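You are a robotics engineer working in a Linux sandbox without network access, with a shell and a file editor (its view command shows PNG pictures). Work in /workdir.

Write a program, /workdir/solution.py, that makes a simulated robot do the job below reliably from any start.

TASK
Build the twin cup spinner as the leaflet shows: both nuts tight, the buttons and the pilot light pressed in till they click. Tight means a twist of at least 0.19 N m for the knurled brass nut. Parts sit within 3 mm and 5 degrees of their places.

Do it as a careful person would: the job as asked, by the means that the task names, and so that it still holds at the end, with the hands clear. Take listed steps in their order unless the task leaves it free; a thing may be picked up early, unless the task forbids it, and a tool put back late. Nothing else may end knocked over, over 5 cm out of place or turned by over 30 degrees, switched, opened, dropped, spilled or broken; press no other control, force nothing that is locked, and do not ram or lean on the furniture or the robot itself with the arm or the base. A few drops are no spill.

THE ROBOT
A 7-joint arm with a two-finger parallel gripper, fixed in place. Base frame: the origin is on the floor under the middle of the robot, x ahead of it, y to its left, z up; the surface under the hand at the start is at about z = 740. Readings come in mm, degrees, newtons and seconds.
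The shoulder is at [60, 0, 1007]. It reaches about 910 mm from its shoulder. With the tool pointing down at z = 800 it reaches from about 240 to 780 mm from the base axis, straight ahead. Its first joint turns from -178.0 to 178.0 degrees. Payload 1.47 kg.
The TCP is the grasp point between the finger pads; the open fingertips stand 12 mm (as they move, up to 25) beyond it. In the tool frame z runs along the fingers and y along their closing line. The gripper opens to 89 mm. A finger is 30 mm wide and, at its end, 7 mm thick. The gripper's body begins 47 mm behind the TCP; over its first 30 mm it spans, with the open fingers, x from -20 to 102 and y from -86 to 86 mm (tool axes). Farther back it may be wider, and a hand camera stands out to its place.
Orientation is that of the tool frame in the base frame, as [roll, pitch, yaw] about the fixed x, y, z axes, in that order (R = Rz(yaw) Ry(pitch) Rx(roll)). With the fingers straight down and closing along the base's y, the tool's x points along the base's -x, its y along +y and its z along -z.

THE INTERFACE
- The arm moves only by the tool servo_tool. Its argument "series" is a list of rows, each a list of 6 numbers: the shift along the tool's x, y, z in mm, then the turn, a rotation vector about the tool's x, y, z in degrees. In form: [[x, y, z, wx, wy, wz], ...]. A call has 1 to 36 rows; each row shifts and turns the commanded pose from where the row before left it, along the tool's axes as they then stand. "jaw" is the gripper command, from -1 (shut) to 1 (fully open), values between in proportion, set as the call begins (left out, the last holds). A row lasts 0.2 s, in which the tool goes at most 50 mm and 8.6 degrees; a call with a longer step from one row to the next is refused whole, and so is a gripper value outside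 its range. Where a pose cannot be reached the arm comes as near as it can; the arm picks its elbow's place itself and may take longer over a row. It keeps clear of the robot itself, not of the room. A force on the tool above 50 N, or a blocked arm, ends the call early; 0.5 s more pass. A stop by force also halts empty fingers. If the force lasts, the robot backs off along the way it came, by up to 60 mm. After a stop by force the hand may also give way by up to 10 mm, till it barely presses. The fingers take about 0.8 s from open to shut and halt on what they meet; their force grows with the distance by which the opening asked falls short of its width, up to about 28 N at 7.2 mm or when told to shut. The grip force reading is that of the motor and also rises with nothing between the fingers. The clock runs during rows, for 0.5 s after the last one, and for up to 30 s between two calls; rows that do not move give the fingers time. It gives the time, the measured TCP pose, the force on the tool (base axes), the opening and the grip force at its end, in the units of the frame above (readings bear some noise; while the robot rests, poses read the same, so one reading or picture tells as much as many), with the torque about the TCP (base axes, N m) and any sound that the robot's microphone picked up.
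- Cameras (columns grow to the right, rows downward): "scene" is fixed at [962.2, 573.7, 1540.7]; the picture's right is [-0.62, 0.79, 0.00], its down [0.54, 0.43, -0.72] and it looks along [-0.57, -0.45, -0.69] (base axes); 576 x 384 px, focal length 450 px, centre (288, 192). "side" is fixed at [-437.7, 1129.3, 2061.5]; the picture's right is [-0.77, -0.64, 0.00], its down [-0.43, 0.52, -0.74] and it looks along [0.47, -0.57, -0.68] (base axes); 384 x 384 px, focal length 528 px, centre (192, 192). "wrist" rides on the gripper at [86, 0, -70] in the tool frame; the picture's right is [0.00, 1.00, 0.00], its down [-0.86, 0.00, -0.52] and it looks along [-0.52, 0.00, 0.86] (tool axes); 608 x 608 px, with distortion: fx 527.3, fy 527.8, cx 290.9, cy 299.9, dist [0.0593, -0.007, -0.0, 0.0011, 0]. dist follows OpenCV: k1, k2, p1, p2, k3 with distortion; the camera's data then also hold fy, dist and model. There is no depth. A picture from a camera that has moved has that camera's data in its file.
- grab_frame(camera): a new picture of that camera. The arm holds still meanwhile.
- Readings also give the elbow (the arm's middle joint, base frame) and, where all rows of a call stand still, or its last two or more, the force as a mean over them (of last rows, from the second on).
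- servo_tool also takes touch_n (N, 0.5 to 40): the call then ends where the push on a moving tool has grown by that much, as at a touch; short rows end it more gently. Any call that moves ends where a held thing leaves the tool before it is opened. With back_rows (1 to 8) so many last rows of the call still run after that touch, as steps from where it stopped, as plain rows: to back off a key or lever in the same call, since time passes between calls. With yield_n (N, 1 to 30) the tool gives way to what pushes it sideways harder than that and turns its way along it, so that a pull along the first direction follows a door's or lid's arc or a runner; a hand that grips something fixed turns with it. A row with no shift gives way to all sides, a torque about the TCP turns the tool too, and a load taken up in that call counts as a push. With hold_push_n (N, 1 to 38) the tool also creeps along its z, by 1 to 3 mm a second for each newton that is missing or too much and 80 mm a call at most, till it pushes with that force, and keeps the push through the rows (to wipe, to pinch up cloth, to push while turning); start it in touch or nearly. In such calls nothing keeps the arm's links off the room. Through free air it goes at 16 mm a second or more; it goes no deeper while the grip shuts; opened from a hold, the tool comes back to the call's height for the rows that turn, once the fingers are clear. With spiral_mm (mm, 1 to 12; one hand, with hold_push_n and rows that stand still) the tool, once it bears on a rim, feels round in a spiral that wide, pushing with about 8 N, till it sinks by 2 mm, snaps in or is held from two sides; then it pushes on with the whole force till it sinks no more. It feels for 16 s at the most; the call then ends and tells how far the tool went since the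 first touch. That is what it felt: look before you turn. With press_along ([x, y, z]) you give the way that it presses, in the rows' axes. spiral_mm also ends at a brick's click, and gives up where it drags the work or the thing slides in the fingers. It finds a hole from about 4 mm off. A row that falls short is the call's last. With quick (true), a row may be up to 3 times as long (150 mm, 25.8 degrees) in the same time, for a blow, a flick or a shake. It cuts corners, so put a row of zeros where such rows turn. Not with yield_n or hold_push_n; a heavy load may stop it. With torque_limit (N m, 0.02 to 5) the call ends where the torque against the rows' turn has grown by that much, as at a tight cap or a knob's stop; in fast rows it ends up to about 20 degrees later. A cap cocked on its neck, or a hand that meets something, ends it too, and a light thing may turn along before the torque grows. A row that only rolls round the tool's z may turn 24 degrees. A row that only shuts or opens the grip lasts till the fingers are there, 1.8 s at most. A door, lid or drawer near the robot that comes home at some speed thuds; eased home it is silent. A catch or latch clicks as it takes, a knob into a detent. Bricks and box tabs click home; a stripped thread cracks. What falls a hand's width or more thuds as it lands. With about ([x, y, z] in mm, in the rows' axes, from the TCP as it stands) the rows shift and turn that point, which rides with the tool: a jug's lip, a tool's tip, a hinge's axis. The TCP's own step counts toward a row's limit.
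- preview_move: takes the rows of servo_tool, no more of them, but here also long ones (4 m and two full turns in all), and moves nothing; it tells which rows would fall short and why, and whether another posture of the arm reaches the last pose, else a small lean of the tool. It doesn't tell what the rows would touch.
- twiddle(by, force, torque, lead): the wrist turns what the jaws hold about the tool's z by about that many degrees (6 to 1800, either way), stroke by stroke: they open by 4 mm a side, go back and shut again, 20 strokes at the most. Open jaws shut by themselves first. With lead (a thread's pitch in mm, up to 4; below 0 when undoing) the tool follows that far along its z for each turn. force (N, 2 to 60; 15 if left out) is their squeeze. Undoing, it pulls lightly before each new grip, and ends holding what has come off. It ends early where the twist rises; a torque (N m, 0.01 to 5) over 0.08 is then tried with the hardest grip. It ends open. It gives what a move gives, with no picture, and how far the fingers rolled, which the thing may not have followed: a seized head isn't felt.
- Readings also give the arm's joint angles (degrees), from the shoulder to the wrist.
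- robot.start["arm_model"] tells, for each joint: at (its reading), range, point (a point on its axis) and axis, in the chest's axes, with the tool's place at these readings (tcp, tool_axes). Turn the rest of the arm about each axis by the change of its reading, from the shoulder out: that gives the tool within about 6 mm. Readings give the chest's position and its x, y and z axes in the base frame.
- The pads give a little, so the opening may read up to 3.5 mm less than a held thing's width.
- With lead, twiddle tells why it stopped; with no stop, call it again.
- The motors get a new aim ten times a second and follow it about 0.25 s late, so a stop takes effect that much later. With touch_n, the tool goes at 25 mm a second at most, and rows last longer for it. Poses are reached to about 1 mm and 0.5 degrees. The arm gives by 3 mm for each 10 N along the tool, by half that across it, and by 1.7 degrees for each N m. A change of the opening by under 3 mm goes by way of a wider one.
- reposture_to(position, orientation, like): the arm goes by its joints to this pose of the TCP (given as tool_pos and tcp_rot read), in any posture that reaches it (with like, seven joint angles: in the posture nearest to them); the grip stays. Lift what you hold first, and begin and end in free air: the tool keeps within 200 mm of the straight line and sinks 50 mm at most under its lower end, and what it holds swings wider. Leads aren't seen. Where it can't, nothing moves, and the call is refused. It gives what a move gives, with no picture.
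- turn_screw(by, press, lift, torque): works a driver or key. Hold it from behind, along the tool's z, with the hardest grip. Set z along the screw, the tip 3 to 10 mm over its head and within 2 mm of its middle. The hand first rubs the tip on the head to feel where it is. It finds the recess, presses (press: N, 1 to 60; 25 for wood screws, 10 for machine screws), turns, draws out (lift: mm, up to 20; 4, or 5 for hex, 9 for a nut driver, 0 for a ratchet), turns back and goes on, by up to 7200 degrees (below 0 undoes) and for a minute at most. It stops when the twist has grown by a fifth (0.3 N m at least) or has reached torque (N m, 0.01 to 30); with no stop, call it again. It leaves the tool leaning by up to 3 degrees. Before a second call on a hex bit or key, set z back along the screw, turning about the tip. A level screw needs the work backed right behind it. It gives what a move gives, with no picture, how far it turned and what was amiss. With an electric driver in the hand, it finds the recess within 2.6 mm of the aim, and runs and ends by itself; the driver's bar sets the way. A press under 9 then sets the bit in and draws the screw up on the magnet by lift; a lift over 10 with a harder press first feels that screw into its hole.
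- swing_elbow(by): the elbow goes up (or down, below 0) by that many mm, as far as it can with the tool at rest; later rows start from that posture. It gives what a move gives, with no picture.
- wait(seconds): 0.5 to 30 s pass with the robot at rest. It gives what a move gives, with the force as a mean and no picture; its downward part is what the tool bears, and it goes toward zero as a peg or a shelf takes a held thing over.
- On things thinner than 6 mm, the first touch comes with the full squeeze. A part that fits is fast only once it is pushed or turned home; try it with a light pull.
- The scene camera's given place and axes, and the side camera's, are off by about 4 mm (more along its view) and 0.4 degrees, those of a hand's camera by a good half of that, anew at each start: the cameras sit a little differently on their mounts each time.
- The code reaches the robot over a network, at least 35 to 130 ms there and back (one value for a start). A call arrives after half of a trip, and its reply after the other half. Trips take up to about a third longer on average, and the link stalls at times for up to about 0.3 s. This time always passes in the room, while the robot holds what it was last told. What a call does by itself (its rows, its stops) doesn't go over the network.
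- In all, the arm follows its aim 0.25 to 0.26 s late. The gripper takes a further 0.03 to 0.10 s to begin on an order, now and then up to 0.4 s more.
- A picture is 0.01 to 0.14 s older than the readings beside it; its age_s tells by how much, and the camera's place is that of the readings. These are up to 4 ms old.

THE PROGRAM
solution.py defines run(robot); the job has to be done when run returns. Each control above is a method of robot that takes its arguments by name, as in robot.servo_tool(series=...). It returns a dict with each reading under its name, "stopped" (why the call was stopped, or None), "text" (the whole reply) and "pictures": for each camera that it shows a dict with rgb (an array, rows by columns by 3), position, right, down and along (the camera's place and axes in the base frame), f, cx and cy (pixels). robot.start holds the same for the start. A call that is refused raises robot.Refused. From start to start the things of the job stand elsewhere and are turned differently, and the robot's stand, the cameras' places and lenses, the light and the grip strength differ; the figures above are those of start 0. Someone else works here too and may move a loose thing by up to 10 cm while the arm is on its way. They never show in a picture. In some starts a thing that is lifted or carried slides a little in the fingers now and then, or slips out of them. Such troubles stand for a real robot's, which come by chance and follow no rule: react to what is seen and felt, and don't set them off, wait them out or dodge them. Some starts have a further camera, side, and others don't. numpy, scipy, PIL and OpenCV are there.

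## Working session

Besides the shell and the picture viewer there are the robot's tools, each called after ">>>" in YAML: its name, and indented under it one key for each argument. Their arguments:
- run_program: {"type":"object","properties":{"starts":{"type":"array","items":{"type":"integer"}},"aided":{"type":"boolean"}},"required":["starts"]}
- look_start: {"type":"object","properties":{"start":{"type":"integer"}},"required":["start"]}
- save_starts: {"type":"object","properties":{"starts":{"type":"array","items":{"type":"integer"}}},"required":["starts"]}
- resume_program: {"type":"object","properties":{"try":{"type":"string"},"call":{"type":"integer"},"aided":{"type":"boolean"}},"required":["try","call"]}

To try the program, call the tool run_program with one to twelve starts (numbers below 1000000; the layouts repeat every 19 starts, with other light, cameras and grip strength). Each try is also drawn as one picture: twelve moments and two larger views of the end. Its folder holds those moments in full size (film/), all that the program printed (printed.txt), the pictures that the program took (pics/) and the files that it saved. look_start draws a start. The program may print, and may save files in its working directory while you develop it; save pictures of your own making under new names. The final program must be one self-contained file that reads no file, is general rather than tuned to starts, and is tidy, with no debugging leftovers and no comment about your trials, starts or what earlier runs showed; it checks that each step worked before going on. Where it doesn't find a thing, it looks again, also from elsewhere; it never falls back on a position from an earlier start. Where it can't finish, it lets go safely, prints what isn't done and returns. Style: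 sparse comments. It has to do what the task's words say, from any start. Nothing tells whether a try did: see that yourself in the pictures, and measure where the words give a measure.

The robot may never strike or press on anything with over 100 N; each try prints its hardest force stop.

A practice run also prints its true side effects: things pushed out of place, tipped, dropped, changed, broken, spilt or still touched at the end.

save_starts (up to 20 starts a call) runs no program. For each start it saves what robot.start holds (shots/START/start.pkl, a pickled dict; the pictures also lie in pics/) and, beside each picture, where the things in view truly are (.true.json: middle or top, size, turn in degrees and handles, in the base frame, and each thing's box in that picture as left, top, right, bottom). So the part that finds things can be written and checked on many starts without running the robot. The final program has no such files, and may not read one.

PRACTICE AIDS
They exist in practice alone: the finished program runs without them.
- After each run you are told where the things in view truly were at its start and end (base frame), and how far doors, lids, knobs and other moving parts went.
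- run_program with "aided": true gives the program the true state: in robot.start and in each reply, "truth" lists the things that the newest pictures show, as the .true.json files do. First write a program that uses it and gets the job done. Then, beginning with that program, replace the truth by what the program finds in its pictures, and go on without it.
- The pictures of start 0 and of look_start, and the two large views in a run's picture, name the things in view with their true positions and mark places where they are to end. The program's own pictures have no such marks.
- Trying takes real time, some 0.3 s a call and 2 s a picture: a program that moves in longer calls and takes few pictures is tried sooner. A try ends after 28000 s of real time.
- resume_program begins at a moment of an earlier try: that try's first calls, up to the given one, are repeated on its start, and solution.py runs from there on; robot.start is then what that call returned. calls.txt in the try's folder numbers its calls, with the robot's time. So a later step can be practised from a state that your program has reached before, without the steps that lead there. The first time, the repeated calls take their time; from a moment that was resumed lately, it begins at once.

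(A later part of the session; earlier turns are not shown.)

```bash
cd /workdir && cat src/i_job.py
```

```text
# ---------------------------------------------------------------- the job

TIGHT, PITCH = 0.3, 1.0  # the nuts' twist in N m, and their thread
FIXTURES = [(PLATE, np.eye(4)), (FURNITURE, np.eye(4))]
SURVEY = [(-140, 0), (-140, -210), (-140, -420), (70, -420), (-40, -310), (70, -200),
          (70, 210), (150, 350), (70, 450), (-40, 520), (-140, 420), (-40, 320), (-140, 210)]
OUTSKIRTS = [(-140, 600), (170, 560), (230, 250), (120, 60), (0, -60), (220, -420), (-40, -540)]


class Part:
    """T is None while the part is lost; near is where it was last."""

    def __init__(self, kind):
        self.kind, self.T, self.near = kind, None, None

    def lose(self):
        self.T, self.near = None, self.T[:3, 3]


class Job:
    def __init__(self, robot):
        self.arm, self.places = Arm(robot), leaflet()
        self.parts = [Part(place.kind) for place in self.places]
        self.ground = Relief().plus(FIXTURES + [(RACKS, np.eye(4))])
        self.held = self.grasp = None
        self.mirages, self.shunned, self.latest = [], [], np.eye(4)

    @property
    def loose(self):
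        built = [place.part for place in self.places]
        return [part for part in self.parts if part not in built and part is not self.held]

    @property
    def undone(self):
        return [place for place in self.places if place.part is None]

    def things(self, *but):
        return [(part.kind.shape, part.T) for part in self.parts
                if part.T is not None and part not in but and part is not self.held]

    def planner(self, *but):
        return Planner(self.arm, self.ground.plus(self.things(*but)), self.shunned)

    def overhead(self):
        """A planner that also keeps clear of parts not yet found."""
        return Planner(self.arm, Relief(np.maximum(self.ground.plus(self.things()).z, 110)), self.shunned)

    def travel(self, goal, planner=None):
        load = [apply(self.grasp, self.held.kind.shape.cloud[::2])] if self.held else []
        first, legs = (planner or self.planner()).way(goal, load)
        self.arm.move(first, 35)
        for leg in legs:
            try:
                self.arm.reposture(leg[-1])
            except Refusal:
                LOG("refused", self.arm.reading["joint angles"])
                self.arm.follow(leg, 25)
        self.arm.move(goal, 30)

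    def look(self, planner, target, *wishes):
        self.latest = planner.viewpoint(np.array(target, float), *wishes)
        self.travel(self.latest, planner)
        self.arm.open(88)
        return self.arm.picture()

    # -------------------------------------------------------- finding things

    def find_plate(self):
        arm, camera = self.arm, self.arm.camera
        plate = Kind("plate", PLATE, SAME, [Z], [])
        arm.move(shifted(arm.aim, max(0, 1130 - arm.aim[2, 3]) * Z), 30)
        first = heading(arm.measured[:3, 3])
        for side in (0, -30, 30, -60, 60, -15, 15, -45, 45, -90, 90):
            camera.work = pose(R=turn(Z, first + side)) @ pose((560, 0, 740 - TABLE))
            try:
                arm.reposture(pose((-38, 0, 370), turn(Y, -31) @ FLIP))
            except Trouble:
                continue
            view = arm.picture()
            fits = [fit(PLATE, T, [view], (9, 9, 9, 0.01, 0.01, 4), (10, 6, 3))
                    for T in Search(plate, [view], []).by_top(view, Z)]
            for T in best([(agreement(PLATE, T, [view]), T) for T in fits], 1):
                LOG("plate", side, agreement(PLATE, T, [view]), view.shows(apply(T, PLATE.edge)).mean())
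                if agreement(PLATE, T, [view]) > 0.35 and view.shows(apply(T, PLATE.edge)).mean() > 0.6:
                    camera.work = camera.work @ T
                    return view
        raise Trouble("the plate was not found")

    def calibrate(self, views, overhead):
        """Finds the work frame and the camera's mount from the plate, seen from all sides."""
        camera = self.arm.camera
        for y, distance in ((0, 400), (90, 300), (-40, 300), (90, 300), (-40, 300), (90, 300), (0, 340)):
            views.append(self.look(overhead, (0, y, 20), (distance, distance + 50), (25, 45), views))
        camera.work = camera.work @ fit(PLATE, np.eye(4), views, (8, 8, 8, 0.01, 0.01, 2), (16, 10, 5, 3), mount_slack=(4, 0.6))
        board = np.array([(x, y, 0.0) for x in range(-190, -115, 5) for y in range(-400, 400, 5)])
        logs = np.log(4 + np.vstack([view.colours(view.project(board))[view.shows(board)] for view in views]))
        wood = np.exp(np.median(logs - logs[:, 1:2], 0) + np.median(logs[:, 1])) - 4
        camera.gain = (WOOD / wood).astype(np.float32)

    def survey(self):
        camera, overhead = self.arm.camera, self.overhead()
        views = [self.find_plate()]
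        self.calibrate(views, overhead)
        views += [self.look(overhead, (x, y, 0), (400, 360), (0, 7)) for x, y in SURVEY]
        self.spot(views, 0.3)
        camera.work = camera.work @ fit(PLATE, np.eye(4), views, (2, 2, 2, 0.01, 0.01, 1), (3, 2, 2),
                                        self.things(), mount_slack=(2, 0.3))
        if any(part.T is None for part in self.parts):
            self.spot(views + self.sweep(), 0.22)

    def sweep(self):
        overhead = self.overhead()
        return [self.look(overhead, (x, y, 0), (340, 380), (10, 22)) for x, y in SURVEY + OUTSKIRTS]

    def search(self, kind, views, *but):
        return Search(kind, views, FIXTURES + self.things(*but))

    def spot(self, views, least):
        """Seeks the loose parts that are lost, or that these pictures no longer show where they were."""
        for part in self.loose:
            if part.T is not None:
                search = self.search(part.kind, views, part)
                if search.exposed(part.T) and search.rating(search.refined(part.T)) < 0.2:
                    part.lose()
        for kind in (hood, foam_arm, pan, button, pilot, post, tube, motor, roller, nut):
            lost = [part for part in self.loose if part.kind is kind and part.T is None]
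            found = self.search(kind, views).run(len(lost)) if lost else []
            LOG("spot", kind.name, [(round(score, 2), T[:3, 3].round().tolist()) for score, T in found], skip=not lost)
            found = [(score * 0.7 ** sum(other is kind and norm(at - T[:3, 3]) < 15 for other, at in self.mirages), T)
                     for score, T in found]
            for part, T in zip(lost, best([row for row in found if row[0] > least], len(lost))):
                part.T = T

    def seek(self, part):
        """Looks again for a lost part, first around where it was and then everywhere."""
        overhead, views = self.overhead(), []
        if part.near is not None:
            for slants in ((0, 7), (18, 26), (18, 26), (18, 26)):
                views.append(self.look(overhead, part.near * (1, 1, 0), (380, 340), slants, views))
            self.spot(views, 0.36)
        if part.T is None:
            self.spot(views + self.sweep(), 0.18)
        if part.T is None:
            raise Trouble(f"a {part.kind.name} was not found")

    def inspect(self, part):
        """Finds the part's exact pose in close pictures, which it returns."""
        kind = part.kind
        for least in (0.38, 0.33, 0.28):
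            if part.T is None:
                self.seek(part)
            planner, target = self.planner(), part.T[:3, 3]
            distances = 175 + 1.3 * kind.shape.radius + np.array([0, 45, 100])
            views = [self.look(planner, target, distances + 30, (10, 24), (), kind.shape.radius)]
            while len(views) < 5:
                views.append(self.look(planner, target, distances, (38, 52), views, kind.shape.radius))
                T, score, lead = self.search(kind, views, part).settle(part.T)
                LOG("inspect", kind.name, SHOW(T), score, lead, views=views, T=T, T0=part.T, others=self.things(part), kind=kind.name)
                if score < 0.6 * least or (lead > 8 and score > least):
                    break
            if score > least:
                part.T = T
                return views
            self.mirages.append((kind, target))
            part.lose()
        raise Trouble(f"a {kind.name} could not be made out")

    def seated(self, part, place, views):
        shape, others = part.kind.shape, FIXTURES + self.things(part)
        T = fit(shape, place.goal, views, (2, 2, 1, 1.5, 1.5, 3), (8, 4, 2), others)
        LOG("placed", part.kind.name, (T - place.T)[:3, 3], part.kind.apart(T, place.T), agreement(shape, T, views, others, 3),
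            views=views, T=T, others=self.things(part), kind=part.kind.name)
        if agreement(shape, T, views, others, 3) < 0.4 or not place.holds(T):
            return False
        part.T = T
        return True

    def audit(self):
        """Looks over the parts that only lie in their places, and marks those that have left them as undone."""
        overhead, views = self.overhead(), []
        lying = [place for place in self.places if place.part and place.kind in (post, roller, pan, foam_arm)]
        for slants in ((40, 52), (40, 52), (40, 52), (10, 24)) if lying else ():
            views.append(self.look(overhead, (0, -30, 35), (300, 350), slants, views))
        for place in lying:
            search = self.search(place.kind, views, place.part)
            T = fit(place.kind.shape, place.goal, views, (2, 2, 1, 1.5, 1.5, 3), (8, 4, 2), search.others)
            score = agreement(place.kind.shape, T, views, search.others, 3)
            LOG("audit", place.kind.name, (T - place.T)[:3, 3], place.kind.apart(T, place.T), score, search.exposed(place.T),
                views=views, T=T, others=self.things(place.part), kind=place.kind.name)
            if search.exposed(place.T) and (score < 0.15 or score > 0.4 and not place.holds(T)):
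                place.part = None

    # -------------------------------------------------------- handling

    def take(self, part, move, views):
        arm, shape, others = self.arm, part.kind.shape, FIXTURES + self.things(part)
        part.T, self.latest = move.start, move.start @ move.grip.T
        LOG("plan", part.kind.name, move.final, SHOW(self.latest), SHOW(move.target @ move.grip.T), move.grip.width, move.opening, move.grip.cost)
        arm.open(move.opening)
        self.travel(self.latest @ pose(-STANDOFF * Z))
        view = arm.picture()
        T = fit(shape, part.T, [view] + views, (1, 1, 1, 0.2, 0.2, 2), (5, 2), others)
        LOG("pregrasp", SHOW(inv(part.T) @ T), agreement(shape, T, [view], others, 4), views=[view], T=T, kind=part.kind.name)
        if agreement(shape, T, [view], others, 4) < 0.2 and view.shows(apply(T, shape.edge), others).mean() > 0.3:
            raise Trouble(f"the {part.kind.name} has moved")
        part.T, goal = T, T @ move.grip.T
        if arm.touch(goal, 6, 5) and gap(arm.tool, goal)[0] > 1.5:
            raise Trouble(f"the fingers met something beside the {part.kind.name}")
        arm.open(0)
        LOG("closed", arm.width, move.grip.width, SHOW(inv(goal) @ arm.tool), arm.reading["ft_force"])
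        if not (arm.holding and -4.5 < arm.width - move.grip.width < 2):
            arm.open(max(move.opening, arm.width + 6))
            raise Trouble(f"the fingers missed the {part.kind.name}")
        self.held, self.grasp = part, shifted(inv(move.grip.T), (inv(arm.tool) @ goal)[:3, 3] * (1, 0, 1))
        if arm.touch(shifted(arm.aim, 26 * Z), 18, 5):
            raise Trouble(f"the {part.kind.name} is caught")
        self.check_grasp()

    def check_grasp(self):
        view, kind = self.arm.picture(), self.held.kind
        grasp, score = in_fingers(kind, self.grasp, view)
        LOG("inhand", SHOW(grasp @ inv(self.grasp))[3:], (grasp - self.grasp)[:3, 3], score, self.arm.width,
            views=[view], T=view.tool @ grasp, T0=view.tool @ self.grasp, kind=kind.name)
        if not self.arm.holding or score < 0.2:
            raise Trouble(f"the {kind.name} is not in the fingers as it was")
        self.grasp = grasp

    def bring(self, target, entry):
        """Carries the part to just over its target; returns the tool pose that sets it there."""
        arm, kind = self.arm, self.held.kind
        self.latest = target @ inv(self.grasp)
        self.travel(shifted(self.latest, (entry + 18) * Z))
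        self.check_grasp()
        tool = target @ inv(self.grasp)
        if arm.touch(shifted(tool, (entry + 3) * Z), 6, 4):
            raise Trouble(f"the {kind.name} met something on its way")
        foot = np.r_[target[:2, 3], apply(target, kind.shape.cloud)[:, 2].min()]
        arm.home_in(shifted(tool, (entry + 3) * Z), apply(inv(tool), foot))
        return tool

    def lower(self, tool):
        """Lowers the part till it bears on something; returns how far it is over its seat."""
        arm = self.arm
        if arm.tool[2, 3] - tool[2, 3] < 35 or not arm.touch(shifted(tool, 22 * Z), 5, 2.5):
            arm.touch(shifted(tool, -5 * Z), 6)
        LOG("lower", (arm.tool - tool)[:3, 3], arm.reading["ft_force"], arm.reading["stopped"] is not None)
        return arm.tool[2, 3] - tool[2, 3]

    def let_go(self):
        arm, part = self.arm, self.held
        opening = self.planner().jaws(arm.tool, arm.width, -1.5)[1] or arm.width + 6
        part.T, self.held = arm.tool @ self.grasp, None
        arm.open(opening)
        arm.move(arm.aim @ pose(-STANDOFF * Z), 10)

    def set_down(self, target):
        self.lower(self.bring(target, 2))
        self.let_go()

    def insert(self, target, place):
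        arm, kind = self.arm, place.kind
        allowed = 2.2 + PROUD.get(kind, 0)
        for spiral in (2, 3, 4):
            tool = self.bring(target, place.entry)
            if self.lower(tool) > allowed:
                arm.feel("servo_tool", series=STILL * 10, hold_push_n=6, spiral_mm=spiral, press_along=(-arm.tool[2, :3]).tolist())
                LOG("spiral", (arm.tool - tool)[:3, 3], TEXT(arm.reading))
            if arm.tool[2, 3] - tool[2, 3] <= allowed:
                return self.let_go()
            arm.touch(shifted(arm.aim, (tool[2, 3] + place.entry + 10 - arm.aim[2, 3]) * Z), 18, 4)
        raise Trouble(f"the {kind.name} did not go in")

    def push(self, part, stroke):
        arm = self.arm
        self.latest = stroke[0]
        arm.open(0)
        self.travel(shifted(stroke[0], STANDOFF * Z))
        if arm.touch(stroke[0], 6, 5) or arm.touch(stroke[1], 12, 5):
            raise Trouble(f"the {part.kind.name} could not be pushed")
        arm.move(between(*stroke, 1 - 8 / gap(*stroke)[0]), 5)
        arm.move(shifted(arm.aim, STANDOFF * Z), 10)

    def over(self, place, height, opening, edge=0):
        """Brings the hand over a fastener, leaning only if it is far; returns the pose with the fingertips at this height."""
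        arm, point = self.arm, np.r_[place.goal[:2, 3], height]
        outward = pose(point, turn(Z, heading(point - arm.shoulder)))
        tool = outward @ pose(fingertip(opening) * Z, FLIP)
        if not arm.solve([shifted(tool, 40 * Z)])[1][0]:
            tool = outward @ pose(R=turn(Y, -15) @ FLIP) @ pose((edge, 0, -fingertip(opening)))
        arm.open(opening)
        self.travel(shifted(tool, 35 * Z))
        arm.move(shifted(tool, 12 * Z))
        arm.home_in(shifted(tool, 12 * Z), apply(inv(tool), point))
        return tool

    def twiddle(self):
        arm = self.arm
        for _ in range(5):
            stopped = arm.feel("twiddle", by=1800, torque=TIGHT, lead=PITCH)
            LOG("twiddle", arm.tool[:3, 3], TEXT(arm.reading))
            if stopped:
                return "torque asked for" in stopped
        return False

    def wind(self, centre):
        """Turns a nut with the leaning hand, which swings about the stud."""
        arm, stroke = self.arm, 96
        tool = arm.tool
        down, about = -tool[2, :3], apply(inv(tool), centre).tolist()
        back = [pose(centre, turn(Z, a)) @ pose(-centre) @ tool for a in np.linspace(-stroke / 2, stroke / 2, 9)]
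        for k in range(32):
            arm.open(34)
            arm.follow([shifted(T, -k * stroke / 360 * PITCH * Z) for T in back[1 if k else 4:]], 28)
            arm.open(0)
            stopped = arm.feel("servo_tool", series=[[*(4 / 360 * PITCH * down), *(4 * down)]] * (stroke // 4), about=about, torque_limit=TIGHT)
            LOG("wind", k, arm.tool[:3, 3], TEXT(arm.reading))
            if stopped:
                return True
        return False

    def tighten(self, part, place):
        arm = self.arm
        tool = self.over(place, part.T[2, 3] - 1.5, 36)
        arm.touch(tool, 6, 3)
        arm.open(0)
        tight = False
        if abs(arm.width - 24) < 3:
            arm.feel("servo_tool", series=STILL * 5, hold_push_n=6, press_along=(-tool[2, :3]).tolist())
            LOG("nut", (arm.tool - tool)[:3, 3], part.T[2, 3] - place.T[2, 3])
            tight = self.twiddle() if tool[2, 2] < -0.99 else self.wind(place.T[:3, 3])
        part.T = shifted(place.T, max(0, part.T[2, 3] - place.T[2, 3] + arm.tool[2, 3] - tool[2, 3]) * Z)
        arm.open(38)
        arm.move(shifted(arm.aim, 40 * Z), 10)
        return tight and part.T[2, 3] - place.T[2, 3] < 2.5

    def press(self, part, place):
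        """Presses on the cap with shut fingers till it clicks."""
        arm = self.arm
        tool = self.over(place, place.T[2, 3] + 10, 0, 14)
        for force in (16, 24, 34):
            if "snap" not in arm.heard:
                arm.touch(shifted(tool, -14 * Z), force)
                LOG("press", force, (arm.tool - tool)[:3, 3], TEXT(arm.reading))
                arm.move(shifted(tool, 6 * Z), 5)
        arm.move(shifted(tool, 40 * Z), 10)
        part.T = place.goal
        return "snap" in arm.heard

    # -------------------------------------------------------- the steps

    def neighbours(self, part, place):
        return best([(other.kind.shape.radius - min(gap(other.T, part.T)[0], gap(other.T, place.T)[0]), other)
                     for other in self.loose if other is not part and other.T is not None], 4)

    def clear_away(self, part):
        views = self.inspect(part)
        move = self.planner(part).transfer(part.kind, part.T)
        if move is None:
            return self.shove(part, None)
        self.take(part, move, views)
        self.set_down(move.target)

    def shove(self, part, place):
        """Pushes a part that cannot be taken to where it can."""
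        planner = self.planner(part)
        shoves = planner.shoves(part.kind, part.T)
        if not shoves:
            raise Trouble(f"there is no way to take the {part.kind.name}")
        helpful = ((stroke, moved) for times, (stroke, moved) in itertools.product((1, 2, 3), shoves)
                   if planner.transfer(part.kind, np.linalg.matrix_power(moved @ inv(part.T), times) @ part.T, place))
        stroke, moved = next(helpful, shoves[0])
        LOG("shove", SHOW(stroke[0]), SHOW(stroke[1]), SHOW(moved))
        self.push(part, stroke)
        part.T = moved

    def fetch(self, part, place, views):
        """Makes one move toward having the part in its place; tells whether it is there now."""
        kind, neighbours = part.kind, self.neighbours(part, place)
        for other in neighbours:
            if Relief().plus([(other.kind.shape, other.T)]).grown(2).room(apply(place.goal, kind.shape.cloud)) < 0:
                return self.clear_away(other)
        move = self.planner(part).transfer(kind, part.T, place)
        if move is None:
            for others in [[other] for other in neighbours] + [neighbours[:2], neighbours]:
                if others and self.planner(part, *others).transfer(kind, part.T, place):
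                    return self.clear_away(others[0])
            return self.shove(part, place)
        self.take(part, move, views)
        if move.final:
            self.insert(move.target, place)
        else:
            self.set_down(move.target)
        return move.final

    def build(self, place):
        part = min((part for part in self.loose if part.kind is place.kind),
                   key=lambda part: 1e4 if part.T is None else gap(part.T, place.T)[0])
        if place.tries == 1:
            self.arm.heard = ""
        views = self.inspect(part)
        done = place.holds(part.T)
        if not done and self.fetch(part, place, views):
            done = place.kind in PROUD or self.seated(part, place, [self.arm.picture()])
        if done and place.kind is nut:
            done = self.tighten(part, place)
        elif done and place.kind in PROUD and "snap" not in self.arm.heard:
            done = self.press(part, place)
        place.part = part if done else None

    def free_hand(self):
        """Puts back what the fingers still hold and draws them away; returns a part that has fallen from them."""
        arm, part = self.arm, self.held
        arm.call("wait", seconds=1)
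        if part and arm.holding:
            with contextlib.suppress(Trouble):
                self.travel(shifted(part.T @ inv(self.grasp), 30 * Z))
            if arm.holding:
                arm.touch(shifted(arm.aim, (TABLE - arm.aim[2, 3]) * Z), 5, 2)
                return self.let_go()
        if part:
            part.T, self.held = arm.tool @ self.grasp, None
            part.lose()
        if arm.tool[2, 3] < 170:
            arm.touch(arm.aim @ pose(-STANDOFF * Z), 15, 5)
        return part

    def recover(self):
        for _ in range(3):
            with contextlib.suppress(Trouble):
                fallen = self.free_hand()
                if fallen:
                    self.seek(fallen)
                    self.audit()
                return

    def work(self):
        self.survey()
        while self.undone:
            place = self.undone[0]
            place.tries += 1
            if place.tries > 10:
                raise Trouble(f"the {place.kind.name} could not be built in")
            try:
                self.build(place)
                if not self.undone:
                    self.audit()
            except Trouble as trouble:
                print(f"Trying again: {trouble}")
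                LOG("TROUBLE", trouble)
                self.shunned.append(self.latest)
                self.recover()


def run(robot):
    job = Job(robot)
    try:
        job.work()
    except Trouble as trouble:
        print(f"Giving up: {trouble}")
        job.recover()
    if job.undone:
        print("Not done:", ", ".join(place.kind.name for place in job.undone))
    else:
        print("The spinner is built.")
```

```bash
cd /workdir && cat src/a_geom.py src/c_parts.py src/e_kinds.py
```

```text
"""Builds the twin cup spinner. Lengths are in mm, poses are 4 x 4 matrices."""
import collections
import contextlib
import functools
import itertools

import cv2
import numpy as np
from scipy.fft import fft2, fftfreq, ifft2
from scipy.spatial.transform import Rotation

X, Y, Z = np.eye(3)
norm = np.linalg.norm


# ---------------------------------------------------------------- geometry

def unit(v):
    v = np.asarray(v, float)
    return v / np.maximum(norm(v, axis=-1, keepdims=True), 1e-9)


def turn(axis, degrees):
    return Rotation.from_rotvec(unit(axis) * np.radians(degrees)).as_matrix()


def pose(p=(0, 0, 0), R=None):
    T = np.eye(4)
    T[:3, 3] = p
    if R is not None:
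        T[:3, :3] = R
    return T


def inv(T):
    return pose(-T[:3, :3].T @ T[:3, 3], T[:3, :3].T)


def apply(T, points):
    return np.asarray(points, float) @ T[:3, :3].T + T[:3, 3]


def shifted(T, d):
    return pose(T[:3, 3] + d, T[:3, :3])


def rotvec(R):
    return Rotation.from_matrix(R).as_rotvec()


def small_pose(d):
    return pose(d[:3], Rotation.from_rotvec(d[3:6]).as_matrix())


def angle(a, b):
    return float(np.degrees(np.arccos(np.clip(unit(a) @ unit(b), -1, 1))))


def swing(a, b):
    """The shortest turn that takes direction a to b."""
    axis = np.cross(a, b)
    if norm(axis) < 1e-6:
        axis = np.cross(a, X if abs(unit(a)[0]) < 0.9 else Y)
    return turn(axis, angle(a, b))


def frame_yz(y, z):
    z = unit(z)
    y = unit(y - (y @ z) * z)
    return np.column_stack([np.cross(y, z), y, z])


def heading(v):
    return float(np.degrees(np.arctan2(v[1], v[0])))


def wrap(degrees):
    return (degrees + 180) % 360 - 180


def ramp(x, zero, one):
    return np.clip((x - zero) / (one - zero), 0, 1)


def best(scored, count):
    return [item for _, item in sorted(scored, key=lambda row: -row[0])[:count]]


# ---------------------------------------------------------------- models
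# The work frame lies on the board under the plate, with x away from the robot and y toward the motors.

TABLE, PLATE_TOP, STUD_TOP = -12.0, 6.0, 118.0
SIDES = (-1, 1)

PLATE = Shape([box((-105, 105), (-137, 155), (0, PLATE_TOP), "plate")] + [solid for s in SIDES for solid in (
    *walls((42 * s, 118), (26.3, 13.3), 2.5, (PLATE_TOP, 49), "black"),
    *walls((42 * s, -12), (24.4, 8.3), 2.7, (PLATE_TOP, 20), "black"),
    *walls((42 * s, -86), (30.7, 43.8), 2.7, (PLATE_TOP, 11), "black"),
    box((17 * s, 67 * s), (106, 130), (PLATE_TOP, 37), "black"),
    rod(3, (PLATE_TOP, STUD_TOP), "steel", at=(84 * s, 124, 0)))], 5)

RACKS = Shape([box((-3, 113), ys, (0, 33), "wood") for ys in ((-198, -184), (-312, -298))]
              + [box((-64, -46), (y - 5, y + 5), (0, 17), "wood") for y in (-195, -255, -315, -375)]
              + [rod(r, (0, 8), "wood", at=(-155, y, 0)) for r, y in ((11, 110), (13, 170), (13, 230))]
              + [rod(3, (0, 22), "wood", at=(-80, y, 0)) for y in (320, 380)], 8)

FURNITURE = Shape([box((-200, 140), (-421, 421), (TABLE, 0), "wood"), box((-450, 430), (-750, -690), (TABLE, 700), "wall")]
                  + [box((172 + 15 * k, 430), (-310, 190), (TABLE, 15 + 23 * k), "card") for k in range(13)], 60)

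MOTOR = Shape([box((-22, -2), (-23, 23), (-26, 26), "steel", 2),
               rod(13.5, (-38, -22), "brass", 3, at=(0, 0, 4), axis=X),
               rod(3, (-2, 12), "steel", at=(0, 0, 2), axis=X),
               box((12, 16), (-9.45, 9.45), (-7.2, 8), "black"),
               box((12, 38), (-9.45, 9.45), (-7.2, -4.5), "black")]
              + [box((12, 38), (6.7 * s, 9.45 * s), (-7.2, 8), "black") for s in SIDES], 3)

TUBE = Shape([rod(6.92, (-47, 47), "steel")] + [rod(4.3, (47 * s - 0.05, 47 * s + 0.05), "hole") for s in SIDES], 3.5)

HOOD = Shape([box((-26.5, 26.5), (-100, 100), (46, 49), "purple"),
              box((-26.5, -23.5), (-100, 100), (-49, 49), "purple"),
              box((23.5, 26.5), (-100, 100), (16.5, 49), "purple"),
              box((-22.3, 22.3), (-100.05, -99.95), (-12, 18), "label")]
             + [box((23.5, 26.5), ys, (-49, 49), "purple") for ys in ((-100, -49), (-35, 35), (49, 100))]
             + [box((-26.5, 26.5), (97 * s, 100 * s), (-49, 49), "purple") for s in SIDES]
             + [rod(r, (48.95, 49.05), "hole", at=(0, y, 0))
                for r, y in ((3.6, -84), (8.1, -38), (6.1, 0), (8.1, 38), (3.6, 84))], 6)

NUT = Shape([rod(12.45, (-2.9, 7), "brass"), rod(7, (-7, -2.9), "brass")]
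            + [rod(3.7, (7 * s - 0.05, 7 * s + 0.05), "hole") for s in SIDES], 2)

BUTTON = Shape([rod(7.8, (-11, -3.5), "black", 1), rod(10.65, (-3.5, 4.9), "steel"), rod(8.85, (4.9, 9.7), "red", 1.2)], 1.8)

PILOT = Shape([rod(5.7, (-11, -3.1), "black", 1), rod(8.25, (-3.1, 5.1), "steel"), rod(6.35, (5.1, 10), "green", 1.3)], 1.5)

POST = Shape([box((-5, 5), (-20.9, 20.9), (-23, 15.4), "grey")]
             + [box((-5, 5), ys, (-23, 22.4), "grey") for ys in ((-20.9, -14.5), (-7.5, 7.5), (14.5, 20.9))], 2.3)

ROLLER = Shape([rod(3, (-5.8, 5.8), "steel")] + [rod(8.9, span, "yellow", 1.2) for span in ((5.8, 13.5), (-13.5, -5.8))], 1.8)

PAN = Shape([box((-39.8, 39.8), (-26.9, 26.9), (-8, -5.3), "pink", 3.8),
             *walls((0, 0), (39.8, 26.9), 2.8, (-5.4, 8.2), "pink", 1)], 4)

FOAM_ARM = Shape([box((-5.9, 5.9), (-5.9, 5.9), (-105, -80), "steel"), rod(10.9, (-80, 34.4), "white"),
                  rod(23.8, (34.4, 94.2), "orange"), rod((23.8, 18.7), (94.2, 105), "orange")], 3.5)


def fingertip(width):
    """How far the fingertips stand beyond the TCP."""
    return np.sqrt(55 ** 2 - (width / 2 - 8.9) ** 2) - 29.9


@functools.lru_cache(None)
def fingers(width):
    h, t = width / 2, fingertip(width)
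    return Shape([solid for s in SIDES for solid in (
        box((-15, 15), (s * h, s * (h + 7)), (t - 39, t), "black"),
        box((-11, 11), (s * h, s * (h + 13)), (t - 39, t - 15), "black"),
        box((-17, 17), (s * (h + 2), s * (h + 19)), (t - 56, t - 38), "black"),
        box((-19, 19), (s * (h + 2), s * (h + 35)), (-48, t - 55), "black"))], 4)


PALM = Shape([box((-22, 104), (-86, 86), (-77, -47), "black"), box((-45, 125), (-86, 86), (-180, -77), "black")], 9)


# ---------------------------------------------------------------- kinds of parts

SPIN = [turn(Z, a) for a in range(0, 360, 15)]
SAME, HALF, QUARTERS, FLIP = SPIN[:1], SPIN[::12], SPIN[::6], turn(X, 180)
SPIN_AND_FLIP = SPIN + [FLIP @ S for S in SPIN]

STANDOFF = 50
MAKESHIFT = 120  # grips of this cost only serve to bring a part to a better spot

Grip = collections.namedtuple("Grip", "T width cost")


def grips(centres, axes, width, depths, offsets=(0,), cost=0.0):
    """Ways to take a part across an axis; depths are those of the fingertips past the centre, the best first."""
    return [Grip(pose(centre, frame_yz(axis, turn(axis, pitch) @ (-X if abs(axis[2]) > 0.1 else -Z)))
                 @ pose((offset, 0, depth - fingertip(width))), width, cost + 5 * k + abs(offset))
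            for centre, axis, pitch, (k, depth), offset
            in itertools.product(centres, axes, range(0, 360, 15), enumerate(depths), offsets)]


def bezel_grips(height, width):
    return (grips([(0, 0, height)], [Y], width, (3.8, 5.5), (0, -5, 5, -9, 9))
            + grips([(0, 0, height)], [Y], width, (2, 0.5), (0, -5, 5, -9, 9, -12, 12), cost=MAKESHIFT)
            + grips([(0, 0, -0.6)], [Z, -Z], 21, (5, 2, -1), (0, -9, 9), cost=MAKESHIFT))


@functools.lru_cache(None)
def swept(width, play):
    """Points of the fingers as they come in open and shut on a part."""
    return np.vstack([fingers(width).cloud, fingers(width + play // 2).edge, fingers(width + play).cloud]
                     + [fingers(width + play).edge - back * Z for back in (12, 30, STANDOFF)])


PALM_SWEPT = np.vstack([PALM.cloud, PALM.edge - STANDOFF * Z])


class Kind:
    """turns leave a part the same and lookalikes nearly so; rests point up once it has settled from up to tilt degrees."""

    def __init__(self, name, shape, turns, rests, grips, marks=(), lookalikes=(), flat_top=False, tilt=0):
        self.name, self.shape, self.turns, self.rests, self.all_grips = name, shape, np.array(turns), unit(rests), grips
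        self.marks, self.lookalikes, self.flat_top = marks, lookalikes, flat_top
        self.tilts = [turn(Y, a) for a in sorted(range(-tilt, tilt + 1, 15), key=abs)]
        self.round = len(turns) >= len(SPIN)

    def grips(self):
        def clear(grip):
            points = apply(grip.T, swept(round(grip.width) + 2, 16))
            return (PALM.distance(apply(inv(grip.T), self.shape.edge)).min() > 3
                    and self.shape.distance(points[norm(points, axis=1) < self.shape.radius + 9]).min() > 0.3)
        return list(filter(clear, self.all_grips))

    def attitudes(self):
        if self.round or self.shape.radius > 100:
            ups = [turn(Y, a) @ Z for a in range(0, 181, 30)]
        else:
            ups = [unit(up) for up in itertools.product((0, 1, -1), repeat=3) if any(up)]
        distinct = {}
        for R in (S @ swing(up, Z) for up in ups for S in SPIN):
            distinct.setdefault(min(map(tuple, np.round(R @ self.turns + 1e-4, 2).reshape(-1, 9).tolist())), R)
        return list(distinct.values())

    def nearest(self, T, goal):
        """The pose that equals T by symmetry and is turned most like the goal."""
        R = T[:3, :3] @ self.turns
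        R = R[(R * goal[:3, :3]).sum((1, 2)).argmax()]
        return pose(T[:3, 3], swing(goal[:3, 2], R[:, 2]) @ goal[:3, :3] if self.round else R)

    def apart(self, T, goal):
        R = self.nearest(T, goal)[:3, :3] @ goal[:3, :3].T
        return norm(T[:3, 3] - goal[:3, 3]), np.degrees(norm(rotvec(R)))


motor = Kind("motor", MOTOR, SAME, [Z, Y, -Y, X, -Z],
             grips([(-12, 0, 15)], [Y, -Y], 46, (12, 7, 3), (0, -6, 6))
             + grips([(-12, 0, 0), (-12, 0, -15)], [Y, -Y], 46, (8, 4), cost=20)
             + grips([(-12, 18 * a, 21 * b) for a in SIDES for b in SIDES], [X, -X], 20, (9, 6, 3), cost=60)
             + grips([(-12, y, 0) for y in (-12, 0, 12)], [Z, -Z], 52, (8, 3), cost=60)
             + grips([(-30, 0, 4)], [turn(X, a) @ Y for a in range(0, 360, 30)], 27, (5,), (-10, 10), cost=MAKESHIFT),
             marks=("brass", "black"), lookalikes=[turn(X, a) for a in (90, 180, 270)])
tube = Kind("spacer tube", TUBE, SPIN_AND_FLIP, [Z, X],
            grips([(0, 0, 36)], [Y], 14, (12, 8, 4.5), (0, -6, 6, -12, 12))
            + grips([(0, 0, z) for z in (0, 18, 36)], [Y], 14, (5, 1), cost=MAKESHIFT),
            flat_top=True)
hood = Kind("hood", HOOD, SAME, [Z, -Z, Y, -Y, -X, X],
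            grips([(0, 0, 36)], [X, -X], 53, (14, 8), (0, -20, 20))
            + grips([(0, y, 36 * s) for y in (-45, 0, 45) for s in SIDES], [X, -X], 53, (14,), cost=40)
            + grips([(0, 80 * a, 30 * b) for a in SIDES for b in SIDES], [X, -X], 53, (22, 14), cost=MAKESHIFT)
            + grips([(0, 98.5 * s, -45) for s in SIDES], [Y, -Y], 3, (13,), cost=MAKESHIFT),
            flat_top=True, lookalikes=[turn(Z, 180), FLIP, turn(Y, 180)])
nut = Kind("nut", NUT, SPIN, [Z, X, -Z],
           grips([(0, 0, 2)], [Y], 25.2, (5.5, 3.5), (0, -5, 5, -10, 10))
           + grips([(0, 0, 0)], [Z, -Z], 14, (7, 4, 0), (0, -8, 8), cost=10)
           + grips([(0, 0, 2)], [Y], 25.2, (3.5, 1), (0, -5, 5, -10, 10, -13, 13), cost=MAKESHIFT),
           marks=("brass",), lookalikes=[FLIP], flat_top=True, tilt=30)
button = Kind("button", BUTTON, SPIN, [Z, X, -Z], bezel_grips(0.8, 21), marks=("red", "black"), tilt=15)
pilot = Kind("pilot light", PILOT, SPIN, [Z, X, -Z], bezel_grips(1.2, 17), marks=("green", "black"), tilt=15)
post = Kind("roller post", POST, HALF, [Z, X, Y, -Z],
            grips([(0, 0, 9)], [X], 10, (12, 7)) + grips([(0, 0, 10)], [Y], 42, (12, 7, 3), (0, -12, 12), cost=8)
            + grips([(0, 0, -10)], [Y], 42, (7, 3), (0, -12, 12), cost=20)
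            + grips([(0, 0, -9), (0, 10, 0)], [X, -X], 10, (12, 7), cost=20),
            flat_top=True, lookalikes=[turn(X, a) for a in (90, 180, 270)])
roller = Kind("roller", ROLLER, SPIN_AND_FLIP, [X, Z],
              grips([(0, 0, 0)], [Z], 26.8, (7, 4), (0, -7, 7)) + grips([(0, 0, 0)], [Z], 26.8, (0,), (0, -12, 12), cost=40)
              + grips([(0, 0, 9.7)], [Y], 18, (4, 2), (0, -9, 9), cost=MAKESHIFT),
              marks=("yellow",), tilt=30)
pan = Kind("drip pan", PAN, HALF, [Z, -Z, X],
           grips([(0, 0, 2)], [Y], 54, (3.3, 1), (0, -10, 10)) + grips([(0, 0, 2)], [X], 80, (3.3,), (0, -12, 12), cost=60)
           + grips([(28, 0, 0), (-28, 0, 0)], [Y], 54, (4, 1), (0, -10, 10), cost=40),
           marks=("pink",), lookalikes=[FLIP], flat_top=True, tilt=60)
foam_arm = Kind("foam arm", FOAM_ARM, QUARTERS, [X],
                grips([(0, 0, -38)], [S @ Y for S in SPIN[:6]], 21.8, (8, 5))
                + grips([(0, 0, 56)], [S @ Y for S in SPIN[:6]], 47.6, (10,), cost=40)
                + grips([(0, 0, 0)], [S @ Y for S in SPIN[:6]], 21.8, (8, 4), cost=40),
                marks=("orange",), lookalikes=[turn(Z, a) for a in (30, 60)])

# How far a fastener stands over its seat before it is tightened or pressed.
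PROUD = {nut: 6.0, button: 1.2, pilot: 1.2}


class Place:
    """Where a part belongs; it is guided over the last entry mm, by the part at another place if it has a host."""

    def __init__(self, kind, at, R, entry, host=None):
        self.kind, self.T, self.entry, self.host = kind, pose(at, R), entry, host
        self.part, self.tries = None, 0

    def holds(self, T):
        """Whether a part at T sits here; a fastener may still stand proud."""
        proud = np.clip(T[2, 3] - self.T[2, 3], 0, PROUD.get(self.kind, 0))
        distance, twist = self.kind.apart(shifted(T, -proud * Z), self.T)
        return distance < 2.6 and twist < (10 if self.kind in PROUD else 4.5)

    @property
    def goal(self):
        if self.host is None or self.host.part is None:
            return self.T
        host = self.host.kind.nearest(self.host.part.T, self.host.T)
        mate = apply(self.T, (0, 0, -92)) if self.kind is foam_arm else self.T[:3, 3]
        moved = (apply(host @ inv(self.host.T), mate) - mate) * (1, 1, 0)
        yaw = heading((host[:3, :3] @ self.host.T[:3, :3].T)[:, 0]) if self.kind is roller else 0
        return pose(self.T[:3, 3] + moved, turn(Z, yaw) @ self.T[:3, :3])


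def leaflet():
    upright, across, lying = np.eye(3), turn(Z, -90), turn(X, 90)
    motors = [Place(motor, (-42 * s, 106, 62), across, 13) for s in SIDES]
    cover = Place(hood, (0, 124, 55), across, 112)
    posts = [Place(post, (-42 * s, -12, 29), across, 14) for s in SIDES]
    return [*motors,
            *(Place(tube, (-84 * s, 124, 53), upright, 112) for s in SIDES),
            cover,
            *(Place(nut, (-84 * s, 124, 111), upright, 14) for s in SIDES),
            Place(pilot, (0, 124, 107.1), upright, 8, cover),
            *(Place(button, (-38 * s, 124, 107.6), upright, 8, cover) for s in SIDES),
            *posts,
            *(Place(roller, (host.T[0, 3] - 11 * s, -12, 47.5), lying, 13, host) for host in posts for s in SIDES),
            *(Place(pan, (-42 * s, -86, 14), across, 5) for s in SIDES),
            *(Place(foam_arm, (host.T[0, 3], -16.7, 64), lying, 13, host) for host in motors)]
```

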